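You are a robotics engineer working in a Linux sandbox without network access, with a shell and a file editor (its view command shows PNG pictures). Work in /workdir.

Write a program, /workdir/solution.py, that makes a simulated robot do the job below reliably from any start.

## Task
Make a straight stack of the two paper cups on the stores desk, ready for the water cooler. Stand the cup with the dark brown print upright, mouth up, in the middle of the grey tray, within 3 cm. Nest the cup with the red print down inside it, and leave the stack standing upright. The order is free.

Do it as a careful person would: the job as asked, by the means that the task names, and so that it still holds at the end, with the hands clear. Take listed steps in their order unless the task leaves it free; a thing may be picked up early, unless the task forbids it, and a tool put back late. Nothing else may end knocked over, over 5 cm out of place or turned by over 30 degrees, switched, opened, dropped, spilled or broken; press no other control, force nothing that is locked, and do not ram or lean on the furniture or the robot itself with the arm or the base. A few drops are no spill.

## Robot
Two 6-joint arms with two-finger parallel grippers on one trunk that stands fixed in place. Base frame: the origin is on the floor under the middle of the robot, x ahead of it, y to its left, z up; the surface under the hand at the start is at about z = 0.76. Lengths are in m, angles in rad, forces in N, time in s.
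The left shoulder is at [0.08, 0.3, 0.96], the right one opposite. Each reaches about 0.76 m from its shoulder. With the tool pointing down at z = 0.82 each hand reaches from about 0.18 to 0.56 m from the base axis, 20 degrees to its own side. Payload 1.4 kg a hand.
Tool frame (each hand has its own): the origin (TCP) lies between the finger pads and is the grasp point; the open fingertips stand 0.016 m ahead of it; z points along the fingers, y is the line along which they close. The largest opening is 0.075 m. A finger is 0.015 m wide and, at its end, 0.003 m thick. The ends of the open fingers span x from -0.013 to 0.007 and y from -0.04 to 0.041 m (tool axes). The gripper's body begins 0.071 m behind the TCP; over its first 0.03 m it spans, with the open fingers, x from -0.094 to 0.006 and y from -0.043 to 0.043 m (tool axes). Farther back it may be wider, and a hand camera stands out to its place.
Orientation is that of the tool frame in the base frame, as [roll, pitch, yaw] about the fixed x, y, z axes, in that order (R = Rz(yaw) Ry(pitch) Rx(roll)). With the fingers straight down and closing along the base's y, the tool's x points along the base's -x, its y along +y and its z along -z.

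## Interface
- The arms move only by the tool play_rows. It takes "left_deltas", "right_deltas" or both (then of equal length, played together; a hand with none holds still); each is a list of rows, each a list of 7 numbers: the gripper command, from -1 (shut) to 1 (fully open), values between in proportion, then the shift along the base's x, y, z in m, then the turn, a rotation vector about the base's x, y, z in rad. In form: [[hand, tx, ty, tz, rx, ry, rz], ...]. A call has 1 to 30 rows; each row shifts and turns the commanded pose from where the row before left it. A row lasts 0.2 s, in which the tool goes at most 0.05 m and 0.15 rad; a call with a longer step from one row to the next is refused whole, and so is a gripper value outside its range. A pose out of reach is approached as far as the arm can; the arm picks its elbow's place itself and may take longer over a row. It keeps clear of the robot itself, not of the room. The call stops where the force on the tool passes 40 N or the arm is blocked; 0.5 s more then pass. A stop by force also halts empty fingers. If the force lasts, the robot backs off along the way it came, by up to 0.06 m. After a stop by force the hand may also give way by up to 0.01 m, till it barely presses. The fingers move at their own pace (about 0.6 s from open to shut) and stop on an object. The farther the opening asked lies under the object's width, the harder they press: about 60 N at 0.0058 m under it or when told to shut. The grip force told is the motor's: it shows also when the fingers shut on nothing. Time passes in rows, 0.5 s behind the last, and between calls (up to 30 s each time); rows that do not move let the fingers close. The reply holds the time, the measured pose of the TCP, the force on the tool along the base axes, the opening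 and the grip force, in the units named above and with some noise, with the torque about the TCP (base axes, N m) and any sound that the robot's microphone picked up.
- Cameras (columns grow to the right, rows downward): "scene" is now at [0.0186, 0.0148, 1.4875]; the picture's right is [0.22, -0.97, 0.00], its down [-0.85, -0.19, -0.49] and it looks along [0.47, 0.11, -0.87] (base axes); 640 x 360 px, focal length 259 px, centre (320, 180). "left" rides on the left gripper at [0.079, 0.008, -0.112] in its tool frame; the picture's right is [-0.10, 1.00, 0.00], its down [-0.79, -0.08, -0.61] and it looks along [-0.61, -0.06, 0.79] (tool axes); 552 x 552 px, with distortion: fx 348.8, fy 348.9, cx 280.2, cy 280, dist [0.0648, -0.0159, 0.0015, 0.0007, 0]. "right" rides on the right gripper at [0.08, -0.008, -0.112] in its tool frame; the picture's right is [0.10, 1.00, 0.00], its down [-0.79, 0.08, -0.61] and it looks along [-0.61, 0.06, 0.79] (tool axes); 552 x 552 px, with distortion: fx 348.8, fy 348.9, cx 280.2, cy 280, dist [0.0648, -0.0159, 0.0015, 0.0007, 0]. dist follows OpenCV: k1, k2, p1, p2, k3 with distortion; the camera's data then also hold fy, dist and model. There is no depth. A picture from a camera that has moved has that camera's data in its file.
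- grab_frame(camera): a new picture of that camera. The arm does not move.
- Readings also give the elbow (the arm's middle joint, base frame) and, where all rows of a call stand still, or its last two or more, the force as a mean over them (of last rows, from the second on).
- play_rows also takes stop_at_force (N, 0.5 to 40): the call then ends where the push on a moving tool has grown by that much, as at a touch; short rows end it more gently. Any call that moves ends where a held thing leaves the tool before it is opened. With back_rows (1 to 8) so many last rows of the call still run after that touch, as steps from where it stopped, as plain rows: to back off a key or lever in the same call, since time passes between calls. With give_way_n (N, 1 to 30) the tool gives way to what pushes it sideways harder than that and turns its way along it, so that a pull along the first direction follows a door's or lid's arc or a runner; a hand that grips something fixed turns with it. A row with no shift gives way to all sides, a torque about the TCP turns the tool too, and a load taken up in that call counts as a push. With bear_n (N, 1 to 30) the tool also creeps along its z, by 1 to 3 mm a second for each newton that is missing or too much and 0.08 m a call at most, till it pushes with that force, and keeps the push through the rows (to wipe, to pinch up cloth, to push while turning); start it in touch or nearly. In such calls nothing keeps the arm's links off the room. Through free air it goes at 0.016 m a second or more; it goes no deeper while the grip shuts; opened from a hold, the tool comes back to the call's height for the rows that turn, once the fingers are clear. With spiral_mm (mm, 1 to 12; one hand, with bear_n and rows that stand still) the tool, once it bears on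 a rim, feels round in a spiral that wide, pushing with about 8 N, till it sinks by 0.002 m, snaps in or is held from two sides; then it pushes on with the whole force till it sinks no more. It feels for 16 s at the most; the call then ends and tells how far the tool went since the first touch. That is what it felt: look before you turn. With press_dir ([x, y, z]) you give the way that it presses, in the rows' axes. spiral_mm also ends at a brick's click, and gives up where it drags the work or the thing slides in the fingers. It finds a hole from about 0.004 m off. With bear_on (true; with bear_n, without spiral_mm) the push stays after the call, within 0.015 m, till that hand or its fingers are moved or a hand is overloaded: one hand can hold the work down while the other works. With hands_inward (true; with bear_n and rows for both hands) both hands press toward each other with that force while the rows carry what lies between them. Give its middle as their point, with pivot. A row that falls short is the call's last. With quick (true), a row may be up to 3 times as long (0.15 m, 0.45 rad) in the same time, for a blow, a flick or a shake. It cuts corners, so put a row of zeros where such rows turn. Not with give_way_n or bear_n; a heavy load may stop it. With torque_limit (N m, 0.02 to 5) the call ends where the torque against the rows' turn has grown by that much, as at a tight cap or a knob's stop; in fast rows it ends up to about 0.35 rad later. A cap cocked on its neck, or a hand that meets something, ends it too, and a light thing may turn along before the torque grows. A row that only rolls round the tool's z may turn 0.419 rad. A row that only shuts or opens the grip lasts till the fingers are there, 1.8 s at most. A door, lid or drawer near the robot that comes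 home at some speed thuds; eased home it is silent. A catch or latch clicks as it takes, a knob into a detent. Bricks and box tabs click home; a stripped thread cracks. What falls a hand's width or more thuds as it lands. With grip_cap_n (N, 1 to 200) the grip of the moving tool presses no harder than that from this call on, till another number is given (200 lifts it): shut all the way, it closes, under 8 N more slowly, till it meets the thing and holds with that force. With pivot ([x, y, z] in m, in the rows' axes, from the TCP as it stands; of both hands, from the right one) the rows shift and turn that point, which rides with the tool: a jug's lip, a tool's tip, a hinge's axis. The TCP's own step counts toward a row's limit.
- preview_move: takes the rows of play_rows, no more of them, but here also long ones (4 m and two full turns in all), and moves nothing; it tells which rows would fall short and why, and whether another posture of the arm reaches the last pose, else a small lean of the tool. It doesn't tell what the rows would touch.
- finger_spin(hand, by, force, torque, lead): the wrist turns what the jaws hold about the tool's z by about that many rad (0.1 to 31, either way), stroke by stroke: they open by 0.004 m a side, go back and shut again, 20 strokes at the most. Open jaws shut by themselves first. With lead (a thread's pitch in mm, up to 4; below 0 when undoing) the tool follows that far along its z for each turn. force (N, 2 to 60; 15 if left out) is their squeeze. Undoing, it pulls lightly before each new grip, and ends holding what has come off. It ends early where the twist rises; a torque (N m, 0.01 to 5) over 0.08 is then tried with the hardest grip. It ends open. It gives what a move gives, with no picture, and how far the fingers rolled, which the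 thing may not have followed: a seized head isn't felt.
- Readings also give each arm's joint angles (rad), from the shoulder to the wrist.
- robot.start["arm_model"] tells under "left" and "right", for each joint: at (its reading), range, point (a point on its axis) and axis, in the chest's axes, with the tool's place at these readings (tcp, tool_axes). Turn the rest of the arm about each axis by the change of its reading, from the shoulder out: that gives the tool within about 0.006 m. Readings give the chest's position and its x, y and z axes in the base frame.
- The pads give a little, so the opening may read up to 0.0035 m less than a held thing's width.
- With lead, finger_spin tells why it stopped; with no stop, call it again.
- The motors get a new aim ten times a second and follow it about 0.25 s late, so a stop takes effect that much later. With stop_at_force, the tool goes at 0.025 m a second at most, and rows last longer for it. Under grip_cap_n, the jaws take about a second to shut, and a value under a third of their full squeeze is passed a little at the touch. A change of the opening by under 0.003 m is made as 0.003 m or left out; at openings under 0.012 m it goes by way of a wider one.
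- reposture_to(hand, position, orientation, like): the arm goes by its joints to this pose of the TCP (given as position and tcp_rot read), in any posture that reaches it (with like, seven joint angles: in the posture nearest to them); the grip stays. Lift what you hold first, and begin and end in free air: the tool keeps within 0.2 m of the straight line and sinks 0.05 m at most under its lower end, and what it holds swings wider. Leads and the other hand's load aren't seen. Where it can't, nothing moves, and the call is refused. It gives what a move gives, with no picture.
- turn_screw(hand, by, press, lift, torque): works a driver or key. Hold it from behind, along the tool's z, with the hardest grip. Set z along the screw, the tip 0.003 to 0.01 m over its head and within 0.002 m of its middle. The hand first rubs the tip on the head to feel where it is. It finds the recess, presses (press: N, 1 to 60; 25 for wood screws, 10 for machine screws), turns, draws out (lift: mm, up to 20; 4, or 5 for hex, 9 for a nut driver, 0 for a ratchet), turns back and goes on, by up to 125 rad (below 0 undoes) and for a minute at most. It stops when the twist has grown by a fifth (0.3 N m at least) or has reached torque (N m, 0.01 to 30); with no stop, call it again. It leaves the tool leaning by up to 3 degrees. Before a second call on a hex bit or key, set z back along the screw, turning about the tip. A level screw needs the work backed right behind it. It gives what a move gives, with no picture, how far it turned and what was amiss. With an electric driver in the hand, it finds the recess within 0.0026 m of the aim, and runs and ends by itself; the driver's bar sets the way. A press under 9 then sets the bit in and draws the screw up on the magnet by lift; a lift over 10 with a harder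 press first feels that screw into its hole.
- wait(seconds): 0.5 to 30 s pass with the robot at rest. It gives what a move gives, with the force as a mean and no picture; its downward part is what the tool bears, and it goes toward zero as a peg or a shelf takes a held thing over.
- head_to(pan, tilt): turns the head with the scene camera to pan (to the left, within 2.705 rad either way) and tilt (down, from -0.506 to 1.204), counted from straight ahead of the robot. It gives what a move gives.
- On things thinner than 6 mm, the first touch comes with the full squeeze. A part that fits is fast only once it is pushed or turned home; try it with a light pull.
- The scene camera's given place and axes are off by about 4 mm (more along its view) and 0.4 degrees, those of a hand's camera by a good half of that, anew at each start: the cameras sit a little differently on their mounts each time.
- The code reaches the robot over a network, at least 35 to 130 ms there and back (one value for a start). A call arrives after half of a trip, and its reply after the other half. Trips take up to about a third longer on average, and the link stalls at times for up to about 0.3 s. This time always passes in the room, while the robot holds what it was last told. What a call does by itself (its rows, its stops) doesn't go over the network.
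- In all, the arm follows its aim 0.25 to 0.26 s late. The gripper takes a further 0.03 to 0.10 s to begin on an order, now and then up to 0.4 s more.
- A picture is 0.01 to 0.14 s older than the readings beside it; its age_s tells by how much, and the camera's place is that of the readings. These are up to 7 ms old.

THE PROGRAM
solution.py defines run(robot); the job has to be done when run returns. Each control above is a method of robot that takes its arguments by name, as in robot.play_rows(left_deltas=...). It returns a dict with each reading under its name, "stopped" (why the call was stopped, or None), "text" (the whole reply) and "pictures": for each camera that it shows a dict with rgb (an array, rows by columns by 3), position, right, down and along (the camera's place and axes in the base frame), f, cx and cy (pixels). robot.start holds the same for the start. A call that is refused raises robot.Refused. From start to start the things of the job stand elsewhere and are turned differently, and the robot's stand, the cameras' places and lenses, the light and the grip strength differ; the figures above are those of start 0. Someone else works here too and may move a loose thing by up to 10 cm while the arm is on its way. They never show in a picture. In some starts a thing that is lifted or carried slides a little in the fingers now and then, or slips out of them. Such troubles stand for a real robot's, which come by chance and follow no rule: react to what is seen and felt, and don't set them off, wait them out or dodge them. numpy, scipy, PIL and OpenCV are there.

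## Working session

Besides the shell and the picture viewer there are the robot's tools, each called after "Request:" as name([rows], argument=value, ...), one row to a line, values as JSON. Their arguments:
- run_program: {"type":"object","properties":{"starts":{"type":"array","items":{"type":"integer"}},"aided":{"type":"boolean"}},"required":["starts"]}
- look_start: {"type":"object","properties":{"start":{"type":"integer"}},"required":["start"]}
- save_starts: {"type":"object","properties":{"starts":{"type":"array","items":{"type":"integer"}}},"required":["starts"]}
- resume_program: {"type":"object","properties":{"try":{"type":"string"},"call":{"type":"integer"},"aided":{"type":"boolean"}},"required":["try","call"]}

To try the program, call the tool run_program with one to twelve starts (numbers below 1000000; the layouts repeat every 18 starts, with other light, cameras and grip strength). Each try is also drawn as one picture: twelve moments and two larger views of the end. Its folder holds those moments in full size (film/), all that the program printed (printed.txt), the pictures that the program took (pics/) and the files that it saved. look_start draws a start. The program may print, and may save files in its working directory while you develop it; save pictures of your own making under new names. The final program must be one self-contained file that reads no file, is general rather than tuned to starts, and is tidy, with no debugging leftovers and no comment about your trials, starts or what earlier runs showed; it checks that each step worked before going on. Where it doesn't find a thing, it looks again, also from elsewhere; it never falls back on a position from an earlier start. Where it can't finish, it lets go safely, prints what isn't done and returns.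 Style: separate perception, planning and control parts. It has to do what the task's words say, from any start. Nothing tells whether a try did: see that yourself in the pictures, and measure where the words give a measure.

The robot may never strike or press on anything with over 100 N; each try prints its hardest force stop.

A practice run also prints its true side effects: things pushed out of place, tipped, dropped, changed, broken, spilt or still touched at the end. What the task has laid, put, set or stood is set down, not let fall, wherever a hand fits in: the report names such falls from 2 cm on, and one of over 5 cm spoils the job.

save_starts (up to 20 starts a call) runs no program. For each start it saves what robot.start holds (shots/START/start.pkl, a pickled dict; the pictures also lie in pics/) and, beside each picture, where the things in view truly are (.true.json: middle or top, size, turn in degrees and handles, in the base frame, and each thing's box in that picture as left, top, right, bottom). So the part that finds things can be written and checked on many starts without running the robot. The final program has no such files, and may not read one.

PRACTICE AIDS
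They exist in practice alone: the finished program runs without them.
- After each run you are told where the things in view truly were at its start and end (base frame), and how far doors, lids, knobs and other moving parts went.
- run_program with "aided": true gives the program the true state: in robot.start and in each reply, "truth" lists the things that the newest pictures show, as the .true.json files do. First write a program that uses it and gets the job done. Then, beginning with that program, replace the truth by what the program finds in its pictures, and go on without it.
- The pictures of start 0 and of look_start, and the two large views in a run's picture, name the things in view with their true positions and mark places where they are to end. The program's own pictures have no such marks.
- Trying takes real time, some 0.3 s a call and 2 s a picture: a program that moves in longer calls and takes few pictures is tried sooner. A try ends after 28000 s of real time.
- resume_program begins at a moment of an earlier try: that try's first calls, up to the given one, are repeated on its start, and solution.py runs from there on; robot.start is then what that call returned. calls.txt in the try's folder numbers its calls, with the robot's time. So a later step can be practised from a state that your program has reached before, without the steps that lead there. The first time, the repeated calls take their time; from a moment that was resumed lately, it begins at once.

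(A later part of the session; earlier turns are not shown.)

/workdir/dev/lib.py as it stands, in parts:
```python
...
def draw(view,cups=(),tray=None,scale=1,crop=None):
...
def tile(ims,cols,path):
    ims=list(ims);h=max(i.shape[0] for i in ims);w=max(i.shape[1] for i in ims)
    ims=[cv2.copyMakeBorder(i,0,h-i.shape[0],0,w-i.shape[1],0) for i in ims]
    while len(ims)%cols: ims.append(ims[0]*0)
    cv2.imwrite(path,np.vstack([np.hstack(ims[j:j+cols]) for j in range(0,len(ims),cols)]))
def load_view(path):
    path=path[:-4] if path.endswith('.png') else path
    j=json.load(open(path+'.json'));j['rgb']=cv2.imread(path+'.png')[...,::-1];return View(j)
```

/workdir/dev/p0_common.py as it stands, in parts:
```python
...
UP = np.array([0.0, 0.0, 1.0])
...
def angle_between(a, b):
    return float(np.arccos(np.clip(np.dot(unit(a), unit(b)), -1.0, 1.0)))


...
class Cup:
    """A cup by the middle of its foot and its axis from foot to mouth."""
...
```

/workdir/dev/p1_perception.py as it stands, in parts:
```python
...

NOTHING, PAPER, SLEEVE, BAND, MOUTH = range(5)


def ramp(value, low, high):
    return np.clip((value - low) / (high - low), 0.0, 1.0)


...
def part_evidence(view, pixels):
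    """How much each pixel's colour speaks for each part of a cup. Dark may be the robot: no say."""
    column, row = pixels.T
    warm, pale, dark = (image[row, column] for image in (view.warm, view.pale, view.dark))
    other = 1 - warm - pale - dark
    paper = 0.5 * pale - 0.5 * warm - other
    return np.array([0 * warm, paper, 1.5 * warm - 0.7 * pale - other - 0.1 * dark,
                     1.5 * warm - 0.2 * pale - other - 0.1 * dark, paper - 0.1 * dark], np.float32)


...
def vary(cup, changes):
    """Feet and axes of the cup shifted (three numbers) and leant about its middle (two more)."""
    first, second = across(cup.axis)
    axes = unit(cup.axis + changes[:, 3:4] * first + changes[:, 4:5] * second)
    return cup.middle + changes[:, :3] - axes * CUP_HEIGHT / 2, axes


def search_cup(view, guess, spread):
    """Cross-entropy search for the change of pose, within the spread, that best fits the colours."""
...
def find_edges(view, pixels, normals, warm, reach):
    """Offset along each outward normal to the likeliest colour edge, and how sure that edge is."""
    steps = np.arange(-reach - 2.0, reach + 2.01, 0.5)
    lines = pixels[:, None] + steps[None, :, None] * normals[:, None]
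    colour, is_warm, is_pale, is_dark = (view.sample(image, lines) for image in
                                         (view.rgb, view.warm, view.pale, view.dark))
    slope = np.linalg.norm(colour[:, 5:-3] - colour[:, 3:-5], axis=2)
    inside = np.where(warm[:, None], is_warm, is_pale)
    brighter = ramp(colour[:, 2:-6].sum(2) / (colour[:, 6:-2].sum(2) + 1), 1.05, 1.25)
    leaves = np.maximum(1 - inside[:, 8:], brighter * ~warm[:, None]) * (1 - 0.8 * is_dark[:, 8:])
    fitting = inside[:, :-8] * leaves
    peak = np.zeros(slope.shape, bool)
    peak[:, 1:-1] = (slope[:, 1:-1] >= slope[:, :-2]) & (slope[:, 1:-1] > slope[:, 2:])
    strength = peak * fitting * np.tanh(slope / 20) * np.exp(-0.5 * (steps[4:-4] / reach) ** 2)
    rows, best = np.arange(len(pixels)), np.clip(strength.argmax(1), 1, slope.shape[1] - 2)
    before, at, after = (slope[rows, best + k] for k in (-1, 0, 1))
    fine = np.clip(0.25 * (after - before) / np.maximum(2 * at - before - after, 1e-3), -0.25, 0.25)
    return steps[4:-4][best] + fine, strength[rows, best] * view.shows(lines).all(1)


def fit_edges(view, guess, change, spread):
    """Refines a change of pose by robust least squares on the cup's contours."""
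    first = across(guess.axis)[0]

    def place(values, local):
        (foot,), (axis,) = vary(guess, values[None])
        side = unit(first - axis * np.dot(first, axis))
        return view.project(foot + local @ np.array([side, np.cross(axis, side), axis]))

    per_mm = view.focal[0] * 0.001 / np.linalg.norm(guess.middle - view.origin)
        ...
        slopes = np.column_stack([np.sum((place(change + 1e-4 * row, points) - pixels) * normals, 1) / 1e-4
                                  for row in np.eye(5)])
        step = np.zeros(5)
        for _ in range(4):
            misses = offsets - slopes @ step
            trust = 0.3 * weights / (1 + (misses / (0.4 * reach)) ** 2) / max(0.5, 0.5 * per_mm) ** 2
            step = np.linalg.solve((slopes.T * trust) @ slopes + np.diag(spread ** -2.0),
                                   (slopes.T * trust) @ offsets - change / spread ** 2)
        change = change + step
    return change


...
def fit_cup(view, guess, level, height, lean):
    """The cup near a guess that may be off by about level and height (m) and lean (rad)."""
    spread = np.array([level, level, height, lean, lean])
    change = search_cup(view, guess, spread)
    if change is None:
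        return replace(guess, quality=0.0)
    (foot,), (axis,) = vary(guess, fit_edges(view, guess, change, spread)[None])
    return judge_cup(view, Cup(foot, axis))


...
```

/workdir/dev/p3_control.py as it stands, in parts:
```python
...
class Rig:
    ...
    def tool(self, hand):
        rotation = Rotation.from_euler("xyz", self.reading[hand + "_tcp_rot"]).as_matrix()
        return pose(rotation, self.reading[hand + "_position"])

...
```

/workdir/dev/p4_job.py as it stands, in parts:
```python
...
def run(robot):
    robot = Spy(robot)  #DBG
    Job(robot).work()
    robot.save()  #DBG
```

View /tmp/s.png

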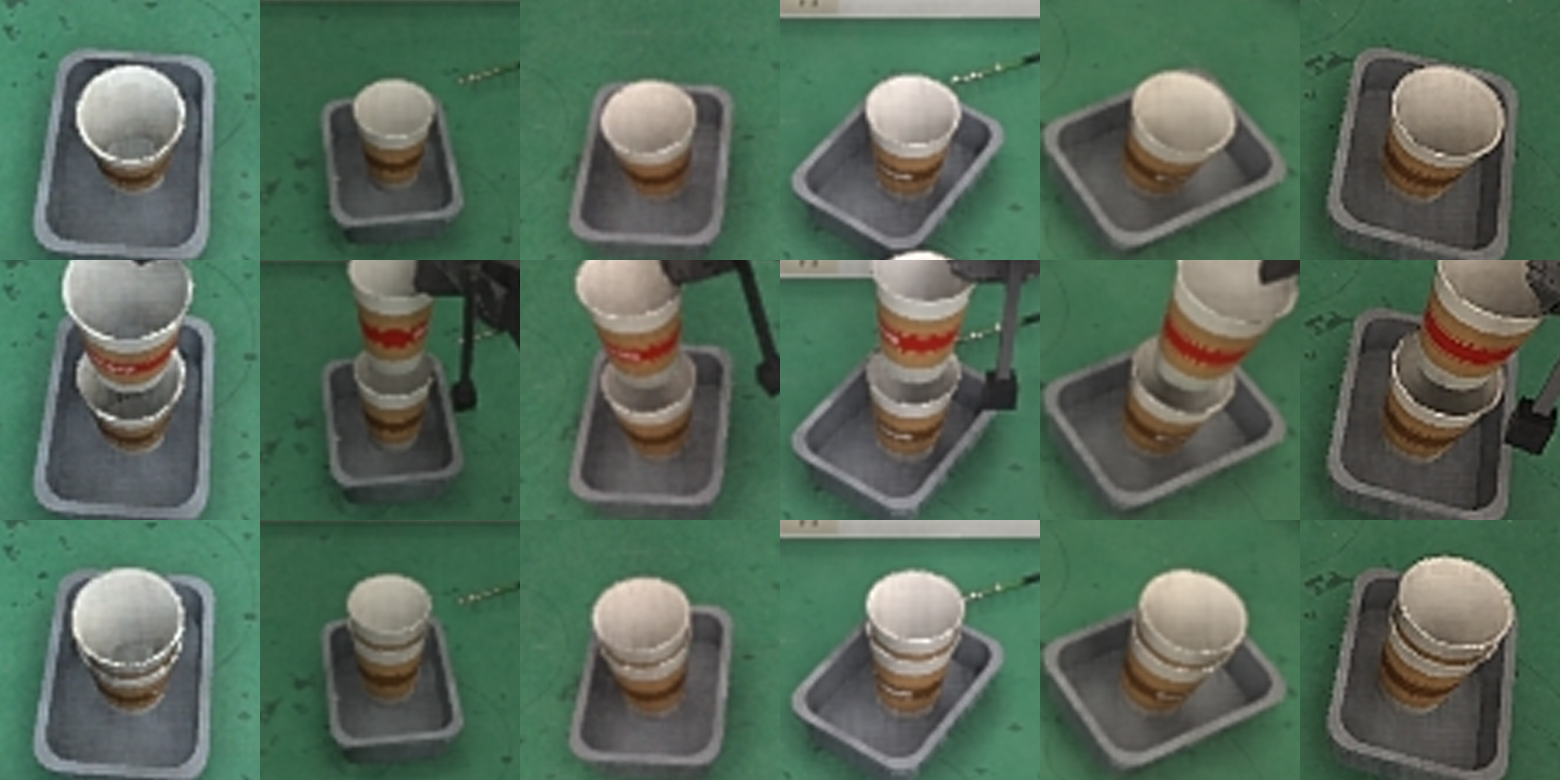

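```bash
cd /workdir/dev; python3 - <<'EOF'
s=open('p1_perception.py').read()
s=s.replace('''    """How much each pixel's colour speaks for each part of a cup. Dark may be the robot: no say."""''','''    """How much each pixel's colour speaks for each part of a cup. Dark may be the robot and pale
    may be the wall, so these have little say."""''')
s=s.replace("paper = 0.5 * pale - 0.5 * warm - other","paper = 0.12 * pale - 0.5 * warm - other")
s=s.replace('''    brighter = ramp(colour[:, 2:-6].sum(2) / (colour[:, 6:-2].sum(2) + 1), 1.05, 1.25)
    leaves = np.maximum(1 - inside[:, 8:], brighter * ~warm[:, None]) * (1 - 0.8 * is_dark[:, 8:])
''','''    ratio = (colour[:, 2:-6].sum(2) + 1) / (colour[:, 6:-2].sum(2) + 1)
    shaded = ramp(ratio, 1.05, 1.25) + 0.5 * ramp(1 / ratio, 1.05, 1.25)
    leaves = np.maximum(1 - inside[:, 8:], shaded * ~warm[:, None]) * (1 - 0.8 * is_dark[:, 8:])
''')
s=s.replace('''    """Refines a change of pose by robust least squares on the cup's contours."""''','''    """Refines a change of pose by robust least squares on the cup's contours. Also gives how much
    of the contours lies on edges."""''')
s=s.replace('''        change = change + step
    return change
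''','''        change = change + step
    return change, float(np.mean(weights))
''')
s=s.replace('''    change = search_cup(view, guess, spread)
    if change is None:
        return replace(guess, quality=0.0)
    (foot,), (axis,) = vary(guess, fit_edges(view, guess, change, spread)[None])
''','''    searched = search_cup(view, guess, spread)
    if searched is None:
        return replace(guess, quality=0.0)
    fits = [fit_edges(view, guess, change, spread) for change in (searched, np.zeros(5))]
    SUP[:] = [f[1] for f in fits]  #DBG
    (foot,), (axis,) = vary(guess, max(fits, key=lambda fit: fit[1])[0][None])
''')
s=s.replace("NOTHING, PAPER, SLEEVE, BAND, MOUTH = range(5)\n","NOTHING, PAPER, SLEEVE, BAND, MOUTH = range(5)\nSUP = []  #DBG\n")
open('p1_perception.py','w').write(s)
EOF
cat >> lib.py <<'EOF'
def frames(run):
    """(camera, png path, truth cups, tool poses) of each grab in a run."""
    log=pickle.load(open(run+'/log.pkl','rb'));fs=[f for f in sorted(glob.glob(run+'/pics/*.png')) if not os.path.basename(f).startswith('000')]
    out=[];last=None;i=0
    for n,name,k,r in log:
        if 'left_position' in r: last=r
        if name=='grab_frame':
            assert k['camera'] in fs[i]
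            out.append((k['camera'],fs[i],[t for t in r.get('truth') or [] if t['name']=='paper cup' and 'centre' in t],last));i+=1
    return out
EOF
cat > t_hand2.py <<'EOF'
from lib import *
from multiprocessing import Pool
def job(a):
    cam,f,T,r=a
    tcp=np.array(r[cam+'_position']);t=min(T,key=lambda t:np.linalg.norm(tcp-t['centre']-0.05*UP))
    if np.linalg.norm(tcp-t['centre'])>0.2: return None
    v=load_view(f);g=Cup(np.array(t['centre'])-0.056*UP,UP)
    c=fit_cup(v,g,0.012,0.012,0.07);sup=list(SUP)
    rng=np.random.default_rng(1);d=[]
    for i in range(4):
        (foot,),(ax,)=vary(c,rng.standard_normal((1,5))*[.005,.005,.005,.04,.04]);c2=fit_cup(v,Cup(foot,ax),0.008,0.008,0.06);d.append((np.linalg.norm(c2.mouth-c.mouth)*1e3,np.degrees(angle_between(c.axis,c2.axis))))
    im=cv2.resize(draw(v,[c])[:400],None,fx=.55,fy=.55,interpolation=cv2.INTER_AREA);name=f.split('/')[-3][4:]+' '+os.path.basename(f)[:3];cv2.putText(im,name,(4,210),0,0.5,(0,255,255),1)
    return f"{name} q{c.quality:.2f} sup{np.round(sup,2)} err{np.round((c.middle-t['centre'])*1e3,1)} ax{np.round(np.degrees(c.axis[:2]),1)} scatter{np.round(np.max(d,0),1)}",im
if __name__=='__main__':
    A=[x for run in sys.argv[1:] for x in frames(run) if x[0]!='scene' and x[2]]
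    R=[r for r in Pool().map(job,A) if r]
    for r in R: print(r[0])
    tile([r[1] for r in R[:36]],6,'/tmp/s.png')
EOF
nproc; OMP_NUM_THREADS=1 python3 t_hand2.py ../runs/005_start{4,2,13,10,3,1}
```

```text
2
start4 008 q0.93 sup[0.44 0.12] err[ -2.    4.6 -17.4] ax[ 2.8 -3.1] scatter[4.1 2.3]
start4 012 q0.92 sup[0.32 0.01] err[ 11.5   2.5 -19.4] ax[ 2.6 -4.1] scatter[0.4 0.4]
start4 016 q0.92 sup[0.3  0.07] err[ 13.1   3.  -18.7] ax[ 2.7 -4.3] scatter[0.5 0.5]
start4 019 q0.92 sup[0.3  0.01] err[ 12.8   2.8 -18.5] ax[ 2.7 -4.4] scatter[0.4 0.5]
start4 023 q0.85 sup[0.28 0.01] err[ 12.7   2.8 -17.2] ax[ 4.8 -2.6] scatter[0.7 0.6]
start4 026 q0.88 sup[0.33 0.01] err[ 14.9   8.3 -17.5] ax[-1.2 -5.8] scatter[0.3 0.3]
start4 030 q0.85 sup[0.3  0.01] err[ 15.    8.2 -18.9] ax[-1.9 -2.9] scatter[0.2 0.2]
start4 034 q0.84 sup[0.3  0.02] err[ 17.1   9.2 -19.5] ax[-3.2 -1.9] scatter[0.2 0.2]
start4 036 q0.84 sup[0.24 0.02] err[ 16.9  10.7 -19.8] ax[ 1.7 -5.5] scatter[0.6 0.7]
start4 043 q0.97 sup[0.32 0.09] err[0.2 9.  8.4] ax[-2.5 -1.5] scatter[0.  0.1]
start4 051 q0.96 sup[0.53 0.53] err[ 2.6 13.5  3.2] ax[-0.8 -2.5] scatter[5.2 0.9]
start4 054 q0.98 sup[0.49 0.22] err[-1.5 10.5  9.2] ax[-0.  -1.3] scatter[0. 0.]
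start4 058 q0.98 sup[0.47 0.2 ] err[-1.3 11.4  8.7] ax[-0.  -1.3] scatter[0. 0.]
start4 062 q0.98 sup[0.55 0.27] err[ 0.5 10.   9.6] ax[-0.9  0.9] scatter[0.1 0.1]
start4 064 q0.99 sup[0.6  0.25] err[ 3.3  3.9 10.1] ax[-1.3 -1.4] scatter[0. 0.]
start4 068 q0.99 sup[0.61 0.4 ] err[3.3 3.4 9.9] ax[-1.  -1.2] scatter[0.1 0. ]
start4 072 q0.91 sup[0.45 0.29] err[ 1.3  4.  10.2] ax[-1.  -0.6] scatter[0.2 0.1]
start4 076 q0.83 sup[0.23 0.1 ] err[  0.3   5.3 -11.5] ax[-6.3 -1.8] scatter[1.2 0.6]
start4 078 q0.80 sup[0.22 0.2 ] err[  2.9   4.1 -17.9] ax[-3.5 -1.6] scatter[7.1 4.9]
start2 008 q0.95 sup[0.45 0.53] err[-3.6 -1.5 -1.4] ax[ 1.  -0.5] scatter[1.2 3.2]
start2 012 q0.96 sup[0.29 0.07] err[ -0.9   2.6 -10.1] ax[ 1.3 -2.1] scatter[0.4 0.2]
start2 021 q0.94 sup[0.45 0.41] err[-5.   0.5 -1.5] ax[ 1.1 -0.6] scatter[4.5 1.6]
start2 024 q0.99 sup[0.29 0.08] err[ 0.4  2.  -6.6] ax[ 1.  -2.1] scatter[0.2 0.2]
start2 028 q0.97 sup[0.29 0.12] err[ 0.5  1.9 -6.9] ax[ 1.4 -2.2] scatter[0.2 0.2]
start2 031 q0.99 sup[0.4 0.4] err[ 0.8  1.5 -5.6] ax[ 1.7 -2.5] scatter[0.2 0.2]
start2 034 q0.98 sup[0.36 0.36] err[ 0.6  3.5 -4.3] ax[ 0.3 -2.2] scatter[0.2 0.2]
start2 038 q0.97 sup[0.33 0.33] err[ 1.7  4.5 -4.4] ax[ 1.7 -2.1] scatter[0.2 0.2]
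start2 042 q0.97 sup[0.31 0.13] err[ 1.5  4.2 -5.8] ax[-1.5 -0.6] scatter[0.4 0.4]
start2 044 q0.93 sup[0.26 0.26] err[ 1.3  3.6 -4.8] ax[ 0.9 -1.9] scatter[0.2 0.2]
start2 051 q0.95 sup[0.48 0.48] err[-3.7 -2.8  3.5] ax[-1.3  1. ] scatter[4.  1.8]
start2 055 q0.95 sup[0.34 0.34] err[-3.2 -5.7 -1. ] ax[-1.2  2.4] scatter[0.2 0.2]
start2 058 q0.93 sup[0.31 0.31] err[-3.5 -6.  -1. ] ax[-1.3  2.5] scatter[0.2 0.4]
start2 062 q0.98 sup[0.39 0.31] err[-4.1 -4.7  1.3] ax[-1.   2.1] scatter[0.1 0.1]
start2 064 q0.93 sup[0.37 0.37] err[-4.5 -1.3  1.6] ax[-2.7  3. ] scatter[0.1 0.2]
start2 068 q0.94 sup[0.4 0.4] err[-4.8 -0.1  1.6] ax[-0.2  1.6] scatter[0.1 0.1]
start2 072 q0.97 sup[0.39 0.39] err[-4.5 -0.9  1.1] ax[-0.5  1.1] scatter[0.1 0.1]
start2 076 q0.98 sup[0.3  0.23] err[ -3.8  -2.1 -28.5] ax[-1.8  0.6] scatter[0.2 0.2]
start2 078 q0.97 sup[0.33 0.2 ] err[ -3.6  -3.1 -27.8] ax[-1.1  1.4] scatter[0.1 0.1]
start13 008 q0.95 sup[0.43 0.47] err[ 6.6 -2.8 -0.6] ax[-4.3  2.7] scatter[0.1 0.2]
start13 012 q0.97 sup[0.5  0.49] err[ 4.5 -0.5  1.6] ax[-3.8  3.4] scatter[0.  0.1]
start13 016 q0.96 sup[0.58 0.58] err[3.5 0.6 1.6] ax[-3.9  3.1] scatter[0. 0.]
start13 020 q0.97 sup[0.68 0.69] err[4.5 0.5 2.5] ax[-2.2  4.2] scatter[4.3 1.2]
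start13 022 q0.97 sup[0.64 0.64] err[ 6.3 -7.  -3.7] ax[-6.1 -0.6] scatter[4.4 1.3]
start13 026 q0.97 sup[0.62 0.6 ] err[ 6.1 -6.2 -3.4] ax[-3.1  3.6] scatter[0.1 0.1]
start13 030 q0.95 sup[0.54 0.54] err[ 6.  -5.3 -3.4] ax[-3.3  4.3] scatter[0.1 0.1]
start13 032 q0.93 sup[0.46 0.46] err[ 5.2 -4.8 -4.4] ax[-3.5  4.3] scatter[4.3 1.4]
start13 035 q0.93 sup[0.48 0.48] err[ 6.3 -5.6 -3.7] ax[-3.5  3.9] scatter[0.1 0.1]
start13 042 q0.95 sup[0.43 0.28] err[-10.2 -17.6  -6.1] ax[1.9 6.8] scatter[4.8 2.1]
start13 046 q0.97 sup[0.5  0.16] err[-12.2 -13.5  -0.8] ax[2.6 6.2] scatter[3.6 1.1]
start13 050 q0.96 sup[0.59 0.14] err[-11.1 -11.5  -1. ] ax[2.4 6.1] scatter[4.1 1.2]
start13 054 q0.98 sup[0.7  0.45] err[ -8.1 -11.4  -2.1] ax[5.9 4.6] scatter[0.1 0.1]
start13 056 q0.98 sup[0.64 0.64] err[-0.9 -5.4 -0.2] ax[2.3 6.7] scatter[0.2 0.2]
start13 060 q0.98 sup[0.66 0.66] err[-0.9 -5.8 -1.3] ax[2.2 5.1] scatter[0.1 0.1]
start13 064 q0.96 sup[0.43 0.33] err[-2.8 -6.6  1.2] ax[0.7 4.7] scatter[3.5 1.6]
start13 068 q0.84 sup[0.29 0.23] err[ -6.2  -6.8 -27.4] ax[1.9 4. ] scatter[0.4 0.2]
start13 070 q0.58 sup[0.28 0.32] err[-3.  -5.7  0.7] ax[0.1 4.9] scatter[27.5  3. ]
start10 008 q0.88 sup[0.38 0.37] err[ 2.2  1.6 -0.4] ax[0.8 3.4] scatter[0.7 0.7]
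start10 011 q0.94 sup[0.41 0.41] err[ 2.9  5.8 -3.1] ax[1.6 1.3] scatter[0.8 0.5]
start10 015 q0.93 sup[0.44 0.42] err[4.1 3.  0.6] ax[1.4 0.1] scatter[0. 0.]
start10 018 q0.94 sup[0.43 0.43] err[ 4.6  4.7 -1.4] ax[1.9 1.2] scatter[4.1 1.3]
start10 024 q0.95 sup[0.56 0.38] err[3.3 2.1 0.4] ax[ 4.5 -0.9] scatter[4.7 1.2]
start10 027 q0.96 sup[0.57 0.55] err[ 0.8  4.9 -5.7] ax[0.2 1.7] scatter[0.2 0.1]
start10 031 q0.95 sup[0.47 0.47] err[-0.5  3.7 -2.4] ax[2.1 0.4] scatter[4.3 1.2]
start10 033 q0.92 sup[0.39 0.39] err[-0.5  4.1 -3. ] ax[1.8 0.5] scatter[4.3 1.2]
start10 036 q0.91 sup[0.39 0.4 ] err[ 0.2  4.4 -2.8] ax[2.6 0.9] scatter[0.7 1.8]
start10 043 q0.98 sup[0.52 0.29] err[-2.6  5.4 -0.5] ax[ 3.  -0.2] scatter[0.1 0.1]
start10 046 q0.96 sup[0.52 0.51] err[-0.8  4.5 -1. ] ax[ 3.  -0.6] scatter[0.1 0.1]
start10 048 q0.94 sup[0.53 0.53] err[-0.7  4.2 -1.2] ax[ 3.1 -0.5] scatter[0.1 0.1]
start10 052 q0.97 sup[0.62 0.63] err[ 1.9  6.9 -3.7] ax[ 6.4 -1. ] scatter[0.1 0.1]
start10 055 q0.97 sup[0.55 0.58] err[ 4.6  5.8 -6.8] ax[-1.4 -1.8] scatter[0.1 0.1]
start10 059 q0.97 sup[0.63 0.64] err[ 3.2  3.3 -3.8] ax[ 2.4 -0.1] scatter[4.6 1.3]
start10 063 q0.92 sup[0.25 0.38] err[ 3.1  3.  -3.3] ax[2.3 0. ] scatter[0.5 0.5]
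start10 067 q0.58 sup[0.27 0.37] err[ 2.5  3.4 -3.8] ax[3.2 1.1] scatter[7.5 2.4]
start10 069 q0.58 sup[0.28 0.39] err[ 3.4  3.9 -4.6] ax[1.8 0.3] scatter[3.1 2.9]
start3 008 q0.96 sup[0.45 0.43] err[ 4.4  3.  -1. ] ax[ 0.3 -0.3] scatter[0.2 0.2]
start3 012 q0.99 sup[0.43 0.43] err[ 7.8  5.6 -1.4] ax[ 2.1 -0.7] scatter[0. 0.]
start3 016 q0.99 sup[0.4  0.41] err[ 8.1  5.2 -1.3] ax[ 2.  -0.8] scatter[0.1 0. ]
start3 020 q0.99 sup[0.55 0.54] err[ 9.8  5.2 -0.7] ax[ 1.2 -2.1] scatter[0.1 0.1]
start3 022 q0.98 sup[0.5 0.5] err[ 7.6 -1.  -2.4] ax[ 3.5 -4.1] scatter[0.1 0. ]
start3 026 q0.98 sup[0.5 0.5] err[ 9.4  1.  -2.5] ax[ 1.2 -0.3] scatter[0. 0.]
start3 030 q0.96 sup[0.41 0.41] err[ 9.   0.8 -3.6] ax[ 1.2 -0.5] scatter[0.2 0.1]
start3 034 q0.95 sup[0.38 0.38] err[ 8.5  0.2 -3.7] ax[ 0.9 -0.3] scatter[0.1 0. ]
start3 036 q0.94 sup[0.37 0.37] err[ 8.1  0.2 -3.3] ax[ 1.5 -1.4] scatter[0.1 0. ]
start3 043 q0.96 sup[0.77 0.73] err[3.6 6.5 3.2] ax[-0.4 -0.6] scatter[0. 0.]
start3 047 q0.98 sup[0.42 0.41] err[1.6 5.9 6.3] ax[ 0.  -1.5] scatter[0.6 0.5]
start3 050 q0.98 sup[0.46 0.28] err[1.6 5.  6.4] ax[ 0.1 -1.6] scatter[0.1 0.1]
start3 054 q0.99 sup[0.51 0.33] err[1.7 4.8 7.6] ax[ 0.4 -1.7] scatter[0.1 0.1]
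start3 056 q0.98 sup[0.5  0.01] err[-1.5  9.6 10.9] ax[-1.3 -1.7] scatter[0.3 0.2]
start3 060 q0.99 sup[0.49 0.01] err[-1.2 10.  11.3] ax[ 0.5 -3. ] scatter[0.2 0.2]
start3 064 q0.82 sup[0.37 0.05] err[ 0.   8.5 11.4] ax[ 1.  -3.1] scatter[0.3 0.3]
start3 068 q0.83 sup[0.24 0.06] err[ -0.6   9.9 -18.2] ax[ 1.3 -1.4] scatter[1.3 1. ]
start3 070 q0.82 sup[0.23 0.07] err[ -0.1  10.6 -17.1] ax[ 0.5 -2.6] scatter[7.7 7.2]
start1 008 q0.93 sup[0.51 0.43] err[-1.3 -1.9  4.1] ax[-1.1  0.2] scatter[0. 0.]
start1 012 q0.97 sup[0.46 0.49] err[-0.4 -1.5  1.4] ax[-0.2 -0.9] scatter[4.5 1.4]
start1 016 q0.95 sup[0.59 0.55] err[-1.9 -0.9  4.3] ax[-1.   0.2] scatter[0. 0.]
start1 020 q0.97 sup[0.63 0.63] err[-0.3 -1.4  2.9] ax[-1.3  0.4] scatter[0. 0.]
start1 022 q0.98 sup[0.55 0.54] err[-2.8 -9.1  3.8] ax[-1.9  0.1] scatter[4.4 1.1]
start1 026 q0.97 sup[0.49 0.52] err[-3.  -8.6  4.3] ax[ 0.6 -0. ] scatter[4.5 1.1]
start1 030 q0.96 sup[0.48 0.46] err[-2.2 -7.8  3.3] ax[1.4 0.1] scatter[4.5 1.4]
start1 034 q0.95 sup[0.44 0.42] err[-3.  -8.3  3.1] ax[0.8 0.5] scatter[4.6 1.6]
start1 036 q0.93 sup[0.46 0.41] err[-4.4 -6.6  6.7] ax[-0.5  1.2] scatter[0.1 0.1]
start1 043 q0.96 sup[0.49 0.46] err[-4.3  4.3 -4.6] ax[3.1 0.6] scatter[0.5 0.4]
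start1 047 q0.95 sup[0.62 0.58] err[-1.9  2.7 -0.6] ax[ 3.2 -0.8] scatter[0. 0.]
start1 051 q0.97 sup[0.59 0.63] err[-0.5  4.3 -2.2] ax[5.3 2.5] scatter[0.1 0.1]
start1 054 q0.97 sup[0.6 0.6] err[ 0.8 -0.4 -1.1] ax[ 2.6 -0.9] scatter[4.3 1.4]
start1 058 q0.97 sup[0.39 0.4 ] err[ 1.5 -1.  -1.1] ax[ 3.9 -0.3] scatter[4.7 1.2]
start1 062 q0.59 sup[0.22 0.34] err[ 1.3 -1.1 -1.3] ax[ 3.8 -0.8] scatter[5.4 2.2]
start1 064 q0.58 sup[0.23 0.34] err[-3.1  3.6 -3.2] ax[ 4.9 -0.1] scatter[11.4  3.1]
```

```bash
cd /workdir/dev; python3 - <<'EOF'
s=open('p1_perception.py').read()
s=s.replace('''    ratio = (colour[:, 2:-6].sum(2) + 1) / (colour[:, 6:-2].sum(2) + 1)
    shaded = ramp(ratio, 1.05, 1.25) + 0.5 * ramp(1 / ratio, 1.05, 1.25)
    leaves = np.maximum(1 - inside[:, 8:], shaded * ~warm[:, None]) * (1 - 0.8 * is_dark[:, 8:])
''','''    brighter = ramp(colour[:, 2:-6].sum(2) / (colour[:, 6:-2].sum(2) + 1), 1.05, 1.25)
    leaves = np.maximum(1 - inside[:, 8:], brighter * ~warm[:, None]) * (1 - 0.8 * is_dark[:, 8:])
''')
open('p1_perception.py','w').write(s)
EOF
OMP_NUM_THREADS=1 python3 t_hand2.py ../runs/005_start{4,2,13,10,3,1} > /tmp/o.txt; head -10 /tmp/o.txt; echo; awk -F'scatter\\[' '{split($2,a," "); if (a[1]+0>1.5) print}' /tmp/o.txt; wc -l /tmp/o.txt
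```

```text
start4 008 q0.93 sup[0.44 0.12] err[ -2.1   4.7 -17.4] ax[ 2.8 -3.1] scatter[4.1 2.3]
start4 012 q0.92 sup[0.26 0.07] err[ 11.3   2.7 -19.2] ax[ 2.3 -3.9] scatter[0.6 0.6]
start4 016 q0.92 sup[0.25 0.02] err[ 12.9   3.2 -18.6] ax[ 2.4 -4.1] scatter[0.7 0.6]
start4 019 q0.92 sup[0.25 0.02] err[ 12.7   3.  -18.4] ax[ 2.5 -4.2] scatter[0.7 0.6]
start4 023 q0.85 sup[0.25 0.01] err[ 12.7   2.8 -17.1] ax[ 4.8 -2.5] scatter[0.8 0.6]
start4 026 q0.88 sup[0.3  0.01] err[ 14.8   8.3 -17.5] ax[-1.1 -5.7] scatter[0.3 0.3]
start4 030 q0.85 sup[0.27 0.01] err[ 14.9   8.3 -18.9] ax[-1.9 -2.9] scatter[0.1 0.2]
start4 034 q0.85 sup[0.27 0.02] err[ 17.    9.3 -19.6] ax[-3.2 -2. ] scatter[0.3 0.3]
start4 036 q0.84 sup[0.21 0.01] err[ 16.8  10.8 -19.8] ax[ 1.7 -5.4] scatter[0.7 0.7]
start4 043 q0.97 sup[0.32 0.18] err[0.2 9.  8.4] ax[-2.5 -1.5] scatter[0.1 0.1]

start4 008 q0.93 sup[0.44 0.12] err[ -2.1   4.7 -17.4] ax[ 2.8 -3.1] scatter[4.1 2.3]
start4 051 q0.96 sup[0.52 0.51] err[ 2.2 13.6  3.4] ax[-1.  -1.8] scatter[5. 1.]
start4 076 q0.83 sup[0.22 0.09] err[ -0.5   5.  -11.2] ax[-6.1 -2. ] scatter[2. 1.]
start4 078 q0.80 sup[0.22 0.17] err[  2.8   4.1 -17.5] ax[-3.9 -1.6] scatter[6.8 4.6]
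start2 008 q0.95 sup[0.45 0.53] err[-3.6 -1.5 -1.5] ax[ 1.  -0.5] scatter[1.7 2.9]
start2 012 q0.96 sup[0.21 0.06] err[-2.   3.3 -9.6] ax[ 0.9 -1.6] scatter[8.3 0.5]
start2 021 q0.94 sup[0.44 0.37] err[-5.1  0.5 -1.4] ax[ 1.2 -0.6] scatter[4.5 1.6]
start2 051 q0.95 sup[0.46 0.47] err[-3.7 -2.8  3.5] ax[-1.3  1. ] scatter[4.  1.8]
start13 022 q0.97 sup[0.64 0.63] err[ 6.3 -7.  -3.7] ax[-6.1 -0.6] scatter[4.4 1.3]
start13 032 q0.93 sup[0.46 0.46] err[ 5.2 -4.9 -4.4] ax[-3.5  4.3] scatter[4.3 1.4]
start13 042 q0.95 sup[0.41 0.34] err[-10.3 -17.6  -6. ] ax[2.  6.8] scatter[4.7 3.9]
start13 046 q0.97 sup[0.46 0.17] err[-12.3 -13.5  -0.7] ax[2.6 6.2] scatter[3.8 1.3]
start13 050 q0.96 sup[0.58 0.15] err[-11.1 -11.5  -0.9] ax[2.4 6.1] scatter[4.2 1.2]
start13 064 q0.97 sup[0.4  0.33] err[-2.7 -6.7  1.3] ax[0.6 4.7] scatter[5.4 1.7]
start13 070 q0.58 sup[0.28 0.29] err[-2.  -3.8 -1.1] ax[1.  2.8] scatter[26.   2.9]
start10 015 q0.94 sup[0.43 0.44] err[ 4.8  4.9 -2.1] ax[1.5 1.2] scatter[4.2 1.1]
start10 024 q0.95 sup[0.56 0.37] err[3.3 2.  0.4] ax[ 4.6 -0.9] scatter[4.7 1.3]
start10 031 q0.95 sup[0.46 0.46] err[-0.6  3.7 -2.3] ax[2.1 0.3] scatter[4.5 1.2]
start10 033 q0.92 sup[0.39 0.39] err[-0.6  4.1 -2.9] ax[1.8 0.3] scatter[4.5 1.4]
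start10 067 q0.58 sup[0.27 0.37] err[ 2.5  3.4 -3.8] ax[3.2 1.1] scatter[7.5 2.2]
start10 069 q0.58 sup[0.28 0.4 ] err[ 3.4  3.9 -4.6] ax[1.9 0.3] scatter[8.7 2.5]
start3 070 q0.82 sup[0.21 0.01] err[ -0.2  10.5 -17.1] ax[ 0.6 -2.6] scatter[4.7 2.3]
start1 012 q0.98 sup[0.44 0.47] err[-0.4 -1.5  1.4] ax[-0.2 -1. ] scatter[4.5 1.4]
start1 022 q0.98 sup[0.53 0.52] err[-2.9 -9.1  3.8] ax[-1.9  0.1] scatter[4.5 1.2]
start1 026 q0.97 sup[0.47 0.51] err[-3.  -8.6  4.3] ax[ 0.6 -0.1] scatter[4.5 1.1]
start1 030 q0.95 sup[0.48 0.47] err[-2.2 -7.8  3.3] ax[1.3 0.2] scatter[4.5 1.4]
start1 034 q0.95 sup[0.42 0.42] err[-3.  -8.3  3. ] ax[0.8 0.5] scatter[4.6 1.5]
start1 054 q0.97 sup[0.59 0.59] err[ 0.8 -0.4 -1.1] ax[ 2.6 -0.9] scatter[4.3 1.4]
start1 058 q0.97 sup[0.39 0.39] err[ 1.6 -1.3 -1. ] ax[ 3.8 -0.2] scatter[4.9 1.1]
start1 062 q0.59 sup[0.2  0.33] err[ 1.3 -1.1 -1.3] ax[ 3.8 -0.8] scatter[5.5 2.7]
start1 064 q0.58 sup[0.21 0.33] err[-3.2  3.5 -3. ] ax[ 4.8 -0.2] scatter[9.6 4. ]
108 /tmp/o.txt
```

View /tmp/s.png

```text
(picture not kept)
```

```bash
cd /workdir/dev; python3 - <<'EOF'
s=open('p1_perception.py').read()
s=s.replace('''    fits = [fit_edges(view, guess, change, spread) for change in (searched, np.zeros(5))]
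    SUP[:] = [f[1] for f in fits]  #DBG
    (foot,), (axis,) = vary(guess, max(fits, key=lambda fit: fit[1])[0][None])
''','''    far, far_support = fit_edges(view, guess, searched, spread)
    near, near_support = fit_edges(view, guess, np.zeros(5), spread)
    SUP[:] = far_support, near_support  #DBG
    (foot,), (axis,) = vary(guess, (near if near_support > 1.2 * far_support else far)[None])
''')
open('p1_perception.py','w').write(s)
EOF
OMP_NUM_THREADS=1 python3 t_hand2.py ../runs/005_start{4,2,13,10,3,1} > /tmp/o.txt; awk -F'scatter\\[' '{split($2,a," "); if (a[1]+0>1.5) print}' /tmp/o.txt
python3 - <<'EOF'
import pickle,numpy as np
for s in (2,13):
    print('==',s)
    for n,name,k,r in pickle.load(open(f'/workdir/runs/005_start{s}/log.pkl','rb')):
        if name=='play_rows' and (24<n<38 or n>50):
            h='left' if n<40 else 'right'
            print(n,h,r[h+'_position'],r[h+'_force'],r[h+'_gripper_width'])
EOF
```

```text
start4 051 q0.96 sup[0.52 0.51] err[ 2.2 13.6  3.4] ax[-1.  -1.8] scatter[5. 1.]
start4 076 q0.83 sup[0.22 0.09] err[ -0.5   5.  -11.2] ax[-6.1 -2. ] scatter[1.6 0.9]
start4 078 q0.80 sup[0.22 0.17] err[  2.8   4.1 -17.5] ax[-3.9 -1.6] scatter[6.8 4.6]
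start2 008 q0.93 sup[0.45 0.53] err[-4.9  0.  -2.8] ax[ 3.1 -2.5] scatter[1.7 2.9]
start13 042 q0.95 sup[0.41 0.34] err[-10.3 -17.6  -6. ] ax[2.  6.8] scatter[4.7 3.9]
start13 046 q0.97 sup[0.46 0.17] err[-12.3 -13.5  -0.7] ax[2.6 6.2] scatter[3.5 1.3]
start10 031 q0.95 sup[0.46 0.46] err[-0.6  3.7 -2.3] ax[2.1 0.3] scatter[4.5 1.3]
start10 067 q0.58 sup[0.27 0.37] err[ 2.5  3.4 -3.8] ax[3.2 1.1] scatter[27.8  1.8]
start10 069 q0.58 sup[0.28 0.4 ] err[ 3.4  3.9 -4.6] ax[1.9 0.3] scatter[27.7  1.7]
start1 012 q0.96 sup[0.44 0.47] err[-1.6  0.6  2.5] ax[-0.  -1.4] scatter[2.3 1.9]
start1 022 q0.98 sup[0.53 0.52] err[-2.9 -9.1  3.8] ax[-1.9  0.1] scatter[4.6 1.2]
start1 030 q0.95 sup[0.48 0.47] err[-2.2 -7.8  3.3] ax[1.3 0.2] scatter[4.5 1.4]
start1 034 q0.95 sup[0.42 0.42] err[-3.  -8.3  3. ] ax[0.8 0.5] scatter[4.6 1.5]
start1 062 q0.59 sup[0.2  0.33] err[ 1.3 -1.1 -1.3] ax[ 3.8 -0.8] scatter[5.5 2.7]
start1 064 q0.58 sup[0.21 0.33] err[-3.2  3.5 -3. ] ax[ 4.8 -0.2] scatter[9.6 4. ]
== 2
26 left [0.6675, 0.035, 0.9551] [-9.9, 4.9, -0.2] 0.0064
29 left [0.6707, 0.0341, 0.8891] [0.3, -0.5, 2.7] 0.0064
30 left [0.6682, 0.0352, 0.8839] [0.2, -0.4, 1.3] 0.0064
32 left [0.6703, 0.0345, 0.8697] [0.1, -0.9, 3.1] 0.0059
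33 left [0.6709, 0.0348, 0.8685] [-5.0, 3.0, 3.6] 0.0059
35 left [0.6698, 0.0358, 0.8653] [-0.6, 0.6, 2.5] 0.0299
37 left [0.6648, 0.0375, 0.891] [-4.4, 2.6, -2.6] 0.0299
51 right [0.6764, -0.0543, 1.0242] [-12.1, -6.0, -2.4] 0.0075
54 right [0.6783, -0.0489, 1.005] [3.5, 1.4, 0.9] 0.0075
55 right [0.6775, -0.0466, 1.005] [0.3, 0.1, 1.2] 0.0075
58 right [0.6774, -0.0458, 0.9542] [5.1, 2.3, 1.5] 0.0075
59 right [0.6769, -0.0463, 0.9503] [1.1, 0.0, 1.5] 0.0075
61 right [0.6799, -0.0458, 0.9058] [1.2, 0.8, 2.4] 0.0075
62 right [0.6802, -0.0461, 0.9056] [2.7, 1.2, 3.1] 0.0075
64 right [0.6791, -0.0462, 0.9039] [2.1, 1.1, 1.4] 0.0304
66 right [0.6733, -0.0491, 0.9258] [-0.9, -0.7, -1.9] 0.0304
67 right [0.1848, -0.5717, 1.0134] [-0.9, 2.6, -3.0] 0.0304
== 13
25 left [0.1807, 0.5717, 1.0009] [-0.1, -1.9, 0.1] 0.075
27 left [0.1807, 0.5717, 1.0009] [0.8, -1.2, 0.0] 0.075
29 left [0.1807, 0.5717, 1.0009] [0.1, -1.5, 0.6] 0.075
31 left [0.1807, 0.5717, 1.0009] [0.1, -1.1, 0.2] 0.075
32 left [0.1807, 0.5718, 1.001] [0.1, -1.7, 0.2] 0.075
34 left [0.1811, 0.5719, 1.0006] [-1.0, -2.1, -2.7] 0.075
36 left [0.1814, 0.5719, 1.0005] [-0.8, -2.1, -2.5] 0.075
37 left [0.1814, 0.5719, 1.0006] [-1.0, -2.5, -1.1] 0.075
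53 right [0.4013, -0.3016, 0.9502] [0.1, 0.8, 2.9] 0.005
54 right [0.398, -0.3033, 0.9455] [1.2, 0.9, 0.5] 0.005
56 right [0.4038, -0.3044, 0.9018] [-2.7, -0.5, 0.9] 0.0052
57 right [0.4089, -0.3029, 0.9002] [-5.7, -1.1, 4.0] 0.0052
59 right [0.4073, -0.3038, 0.8964] [-0.9, 0.0, 2.4] 0.0302
61 right [0.3994, -0.3048, 0.9386] [-0.4, 1.0, -4.4] 0.0302
62 right [0.1842, -0.5738, 1.004] [-1.1, 4.8, -4.4] 0.0302
```

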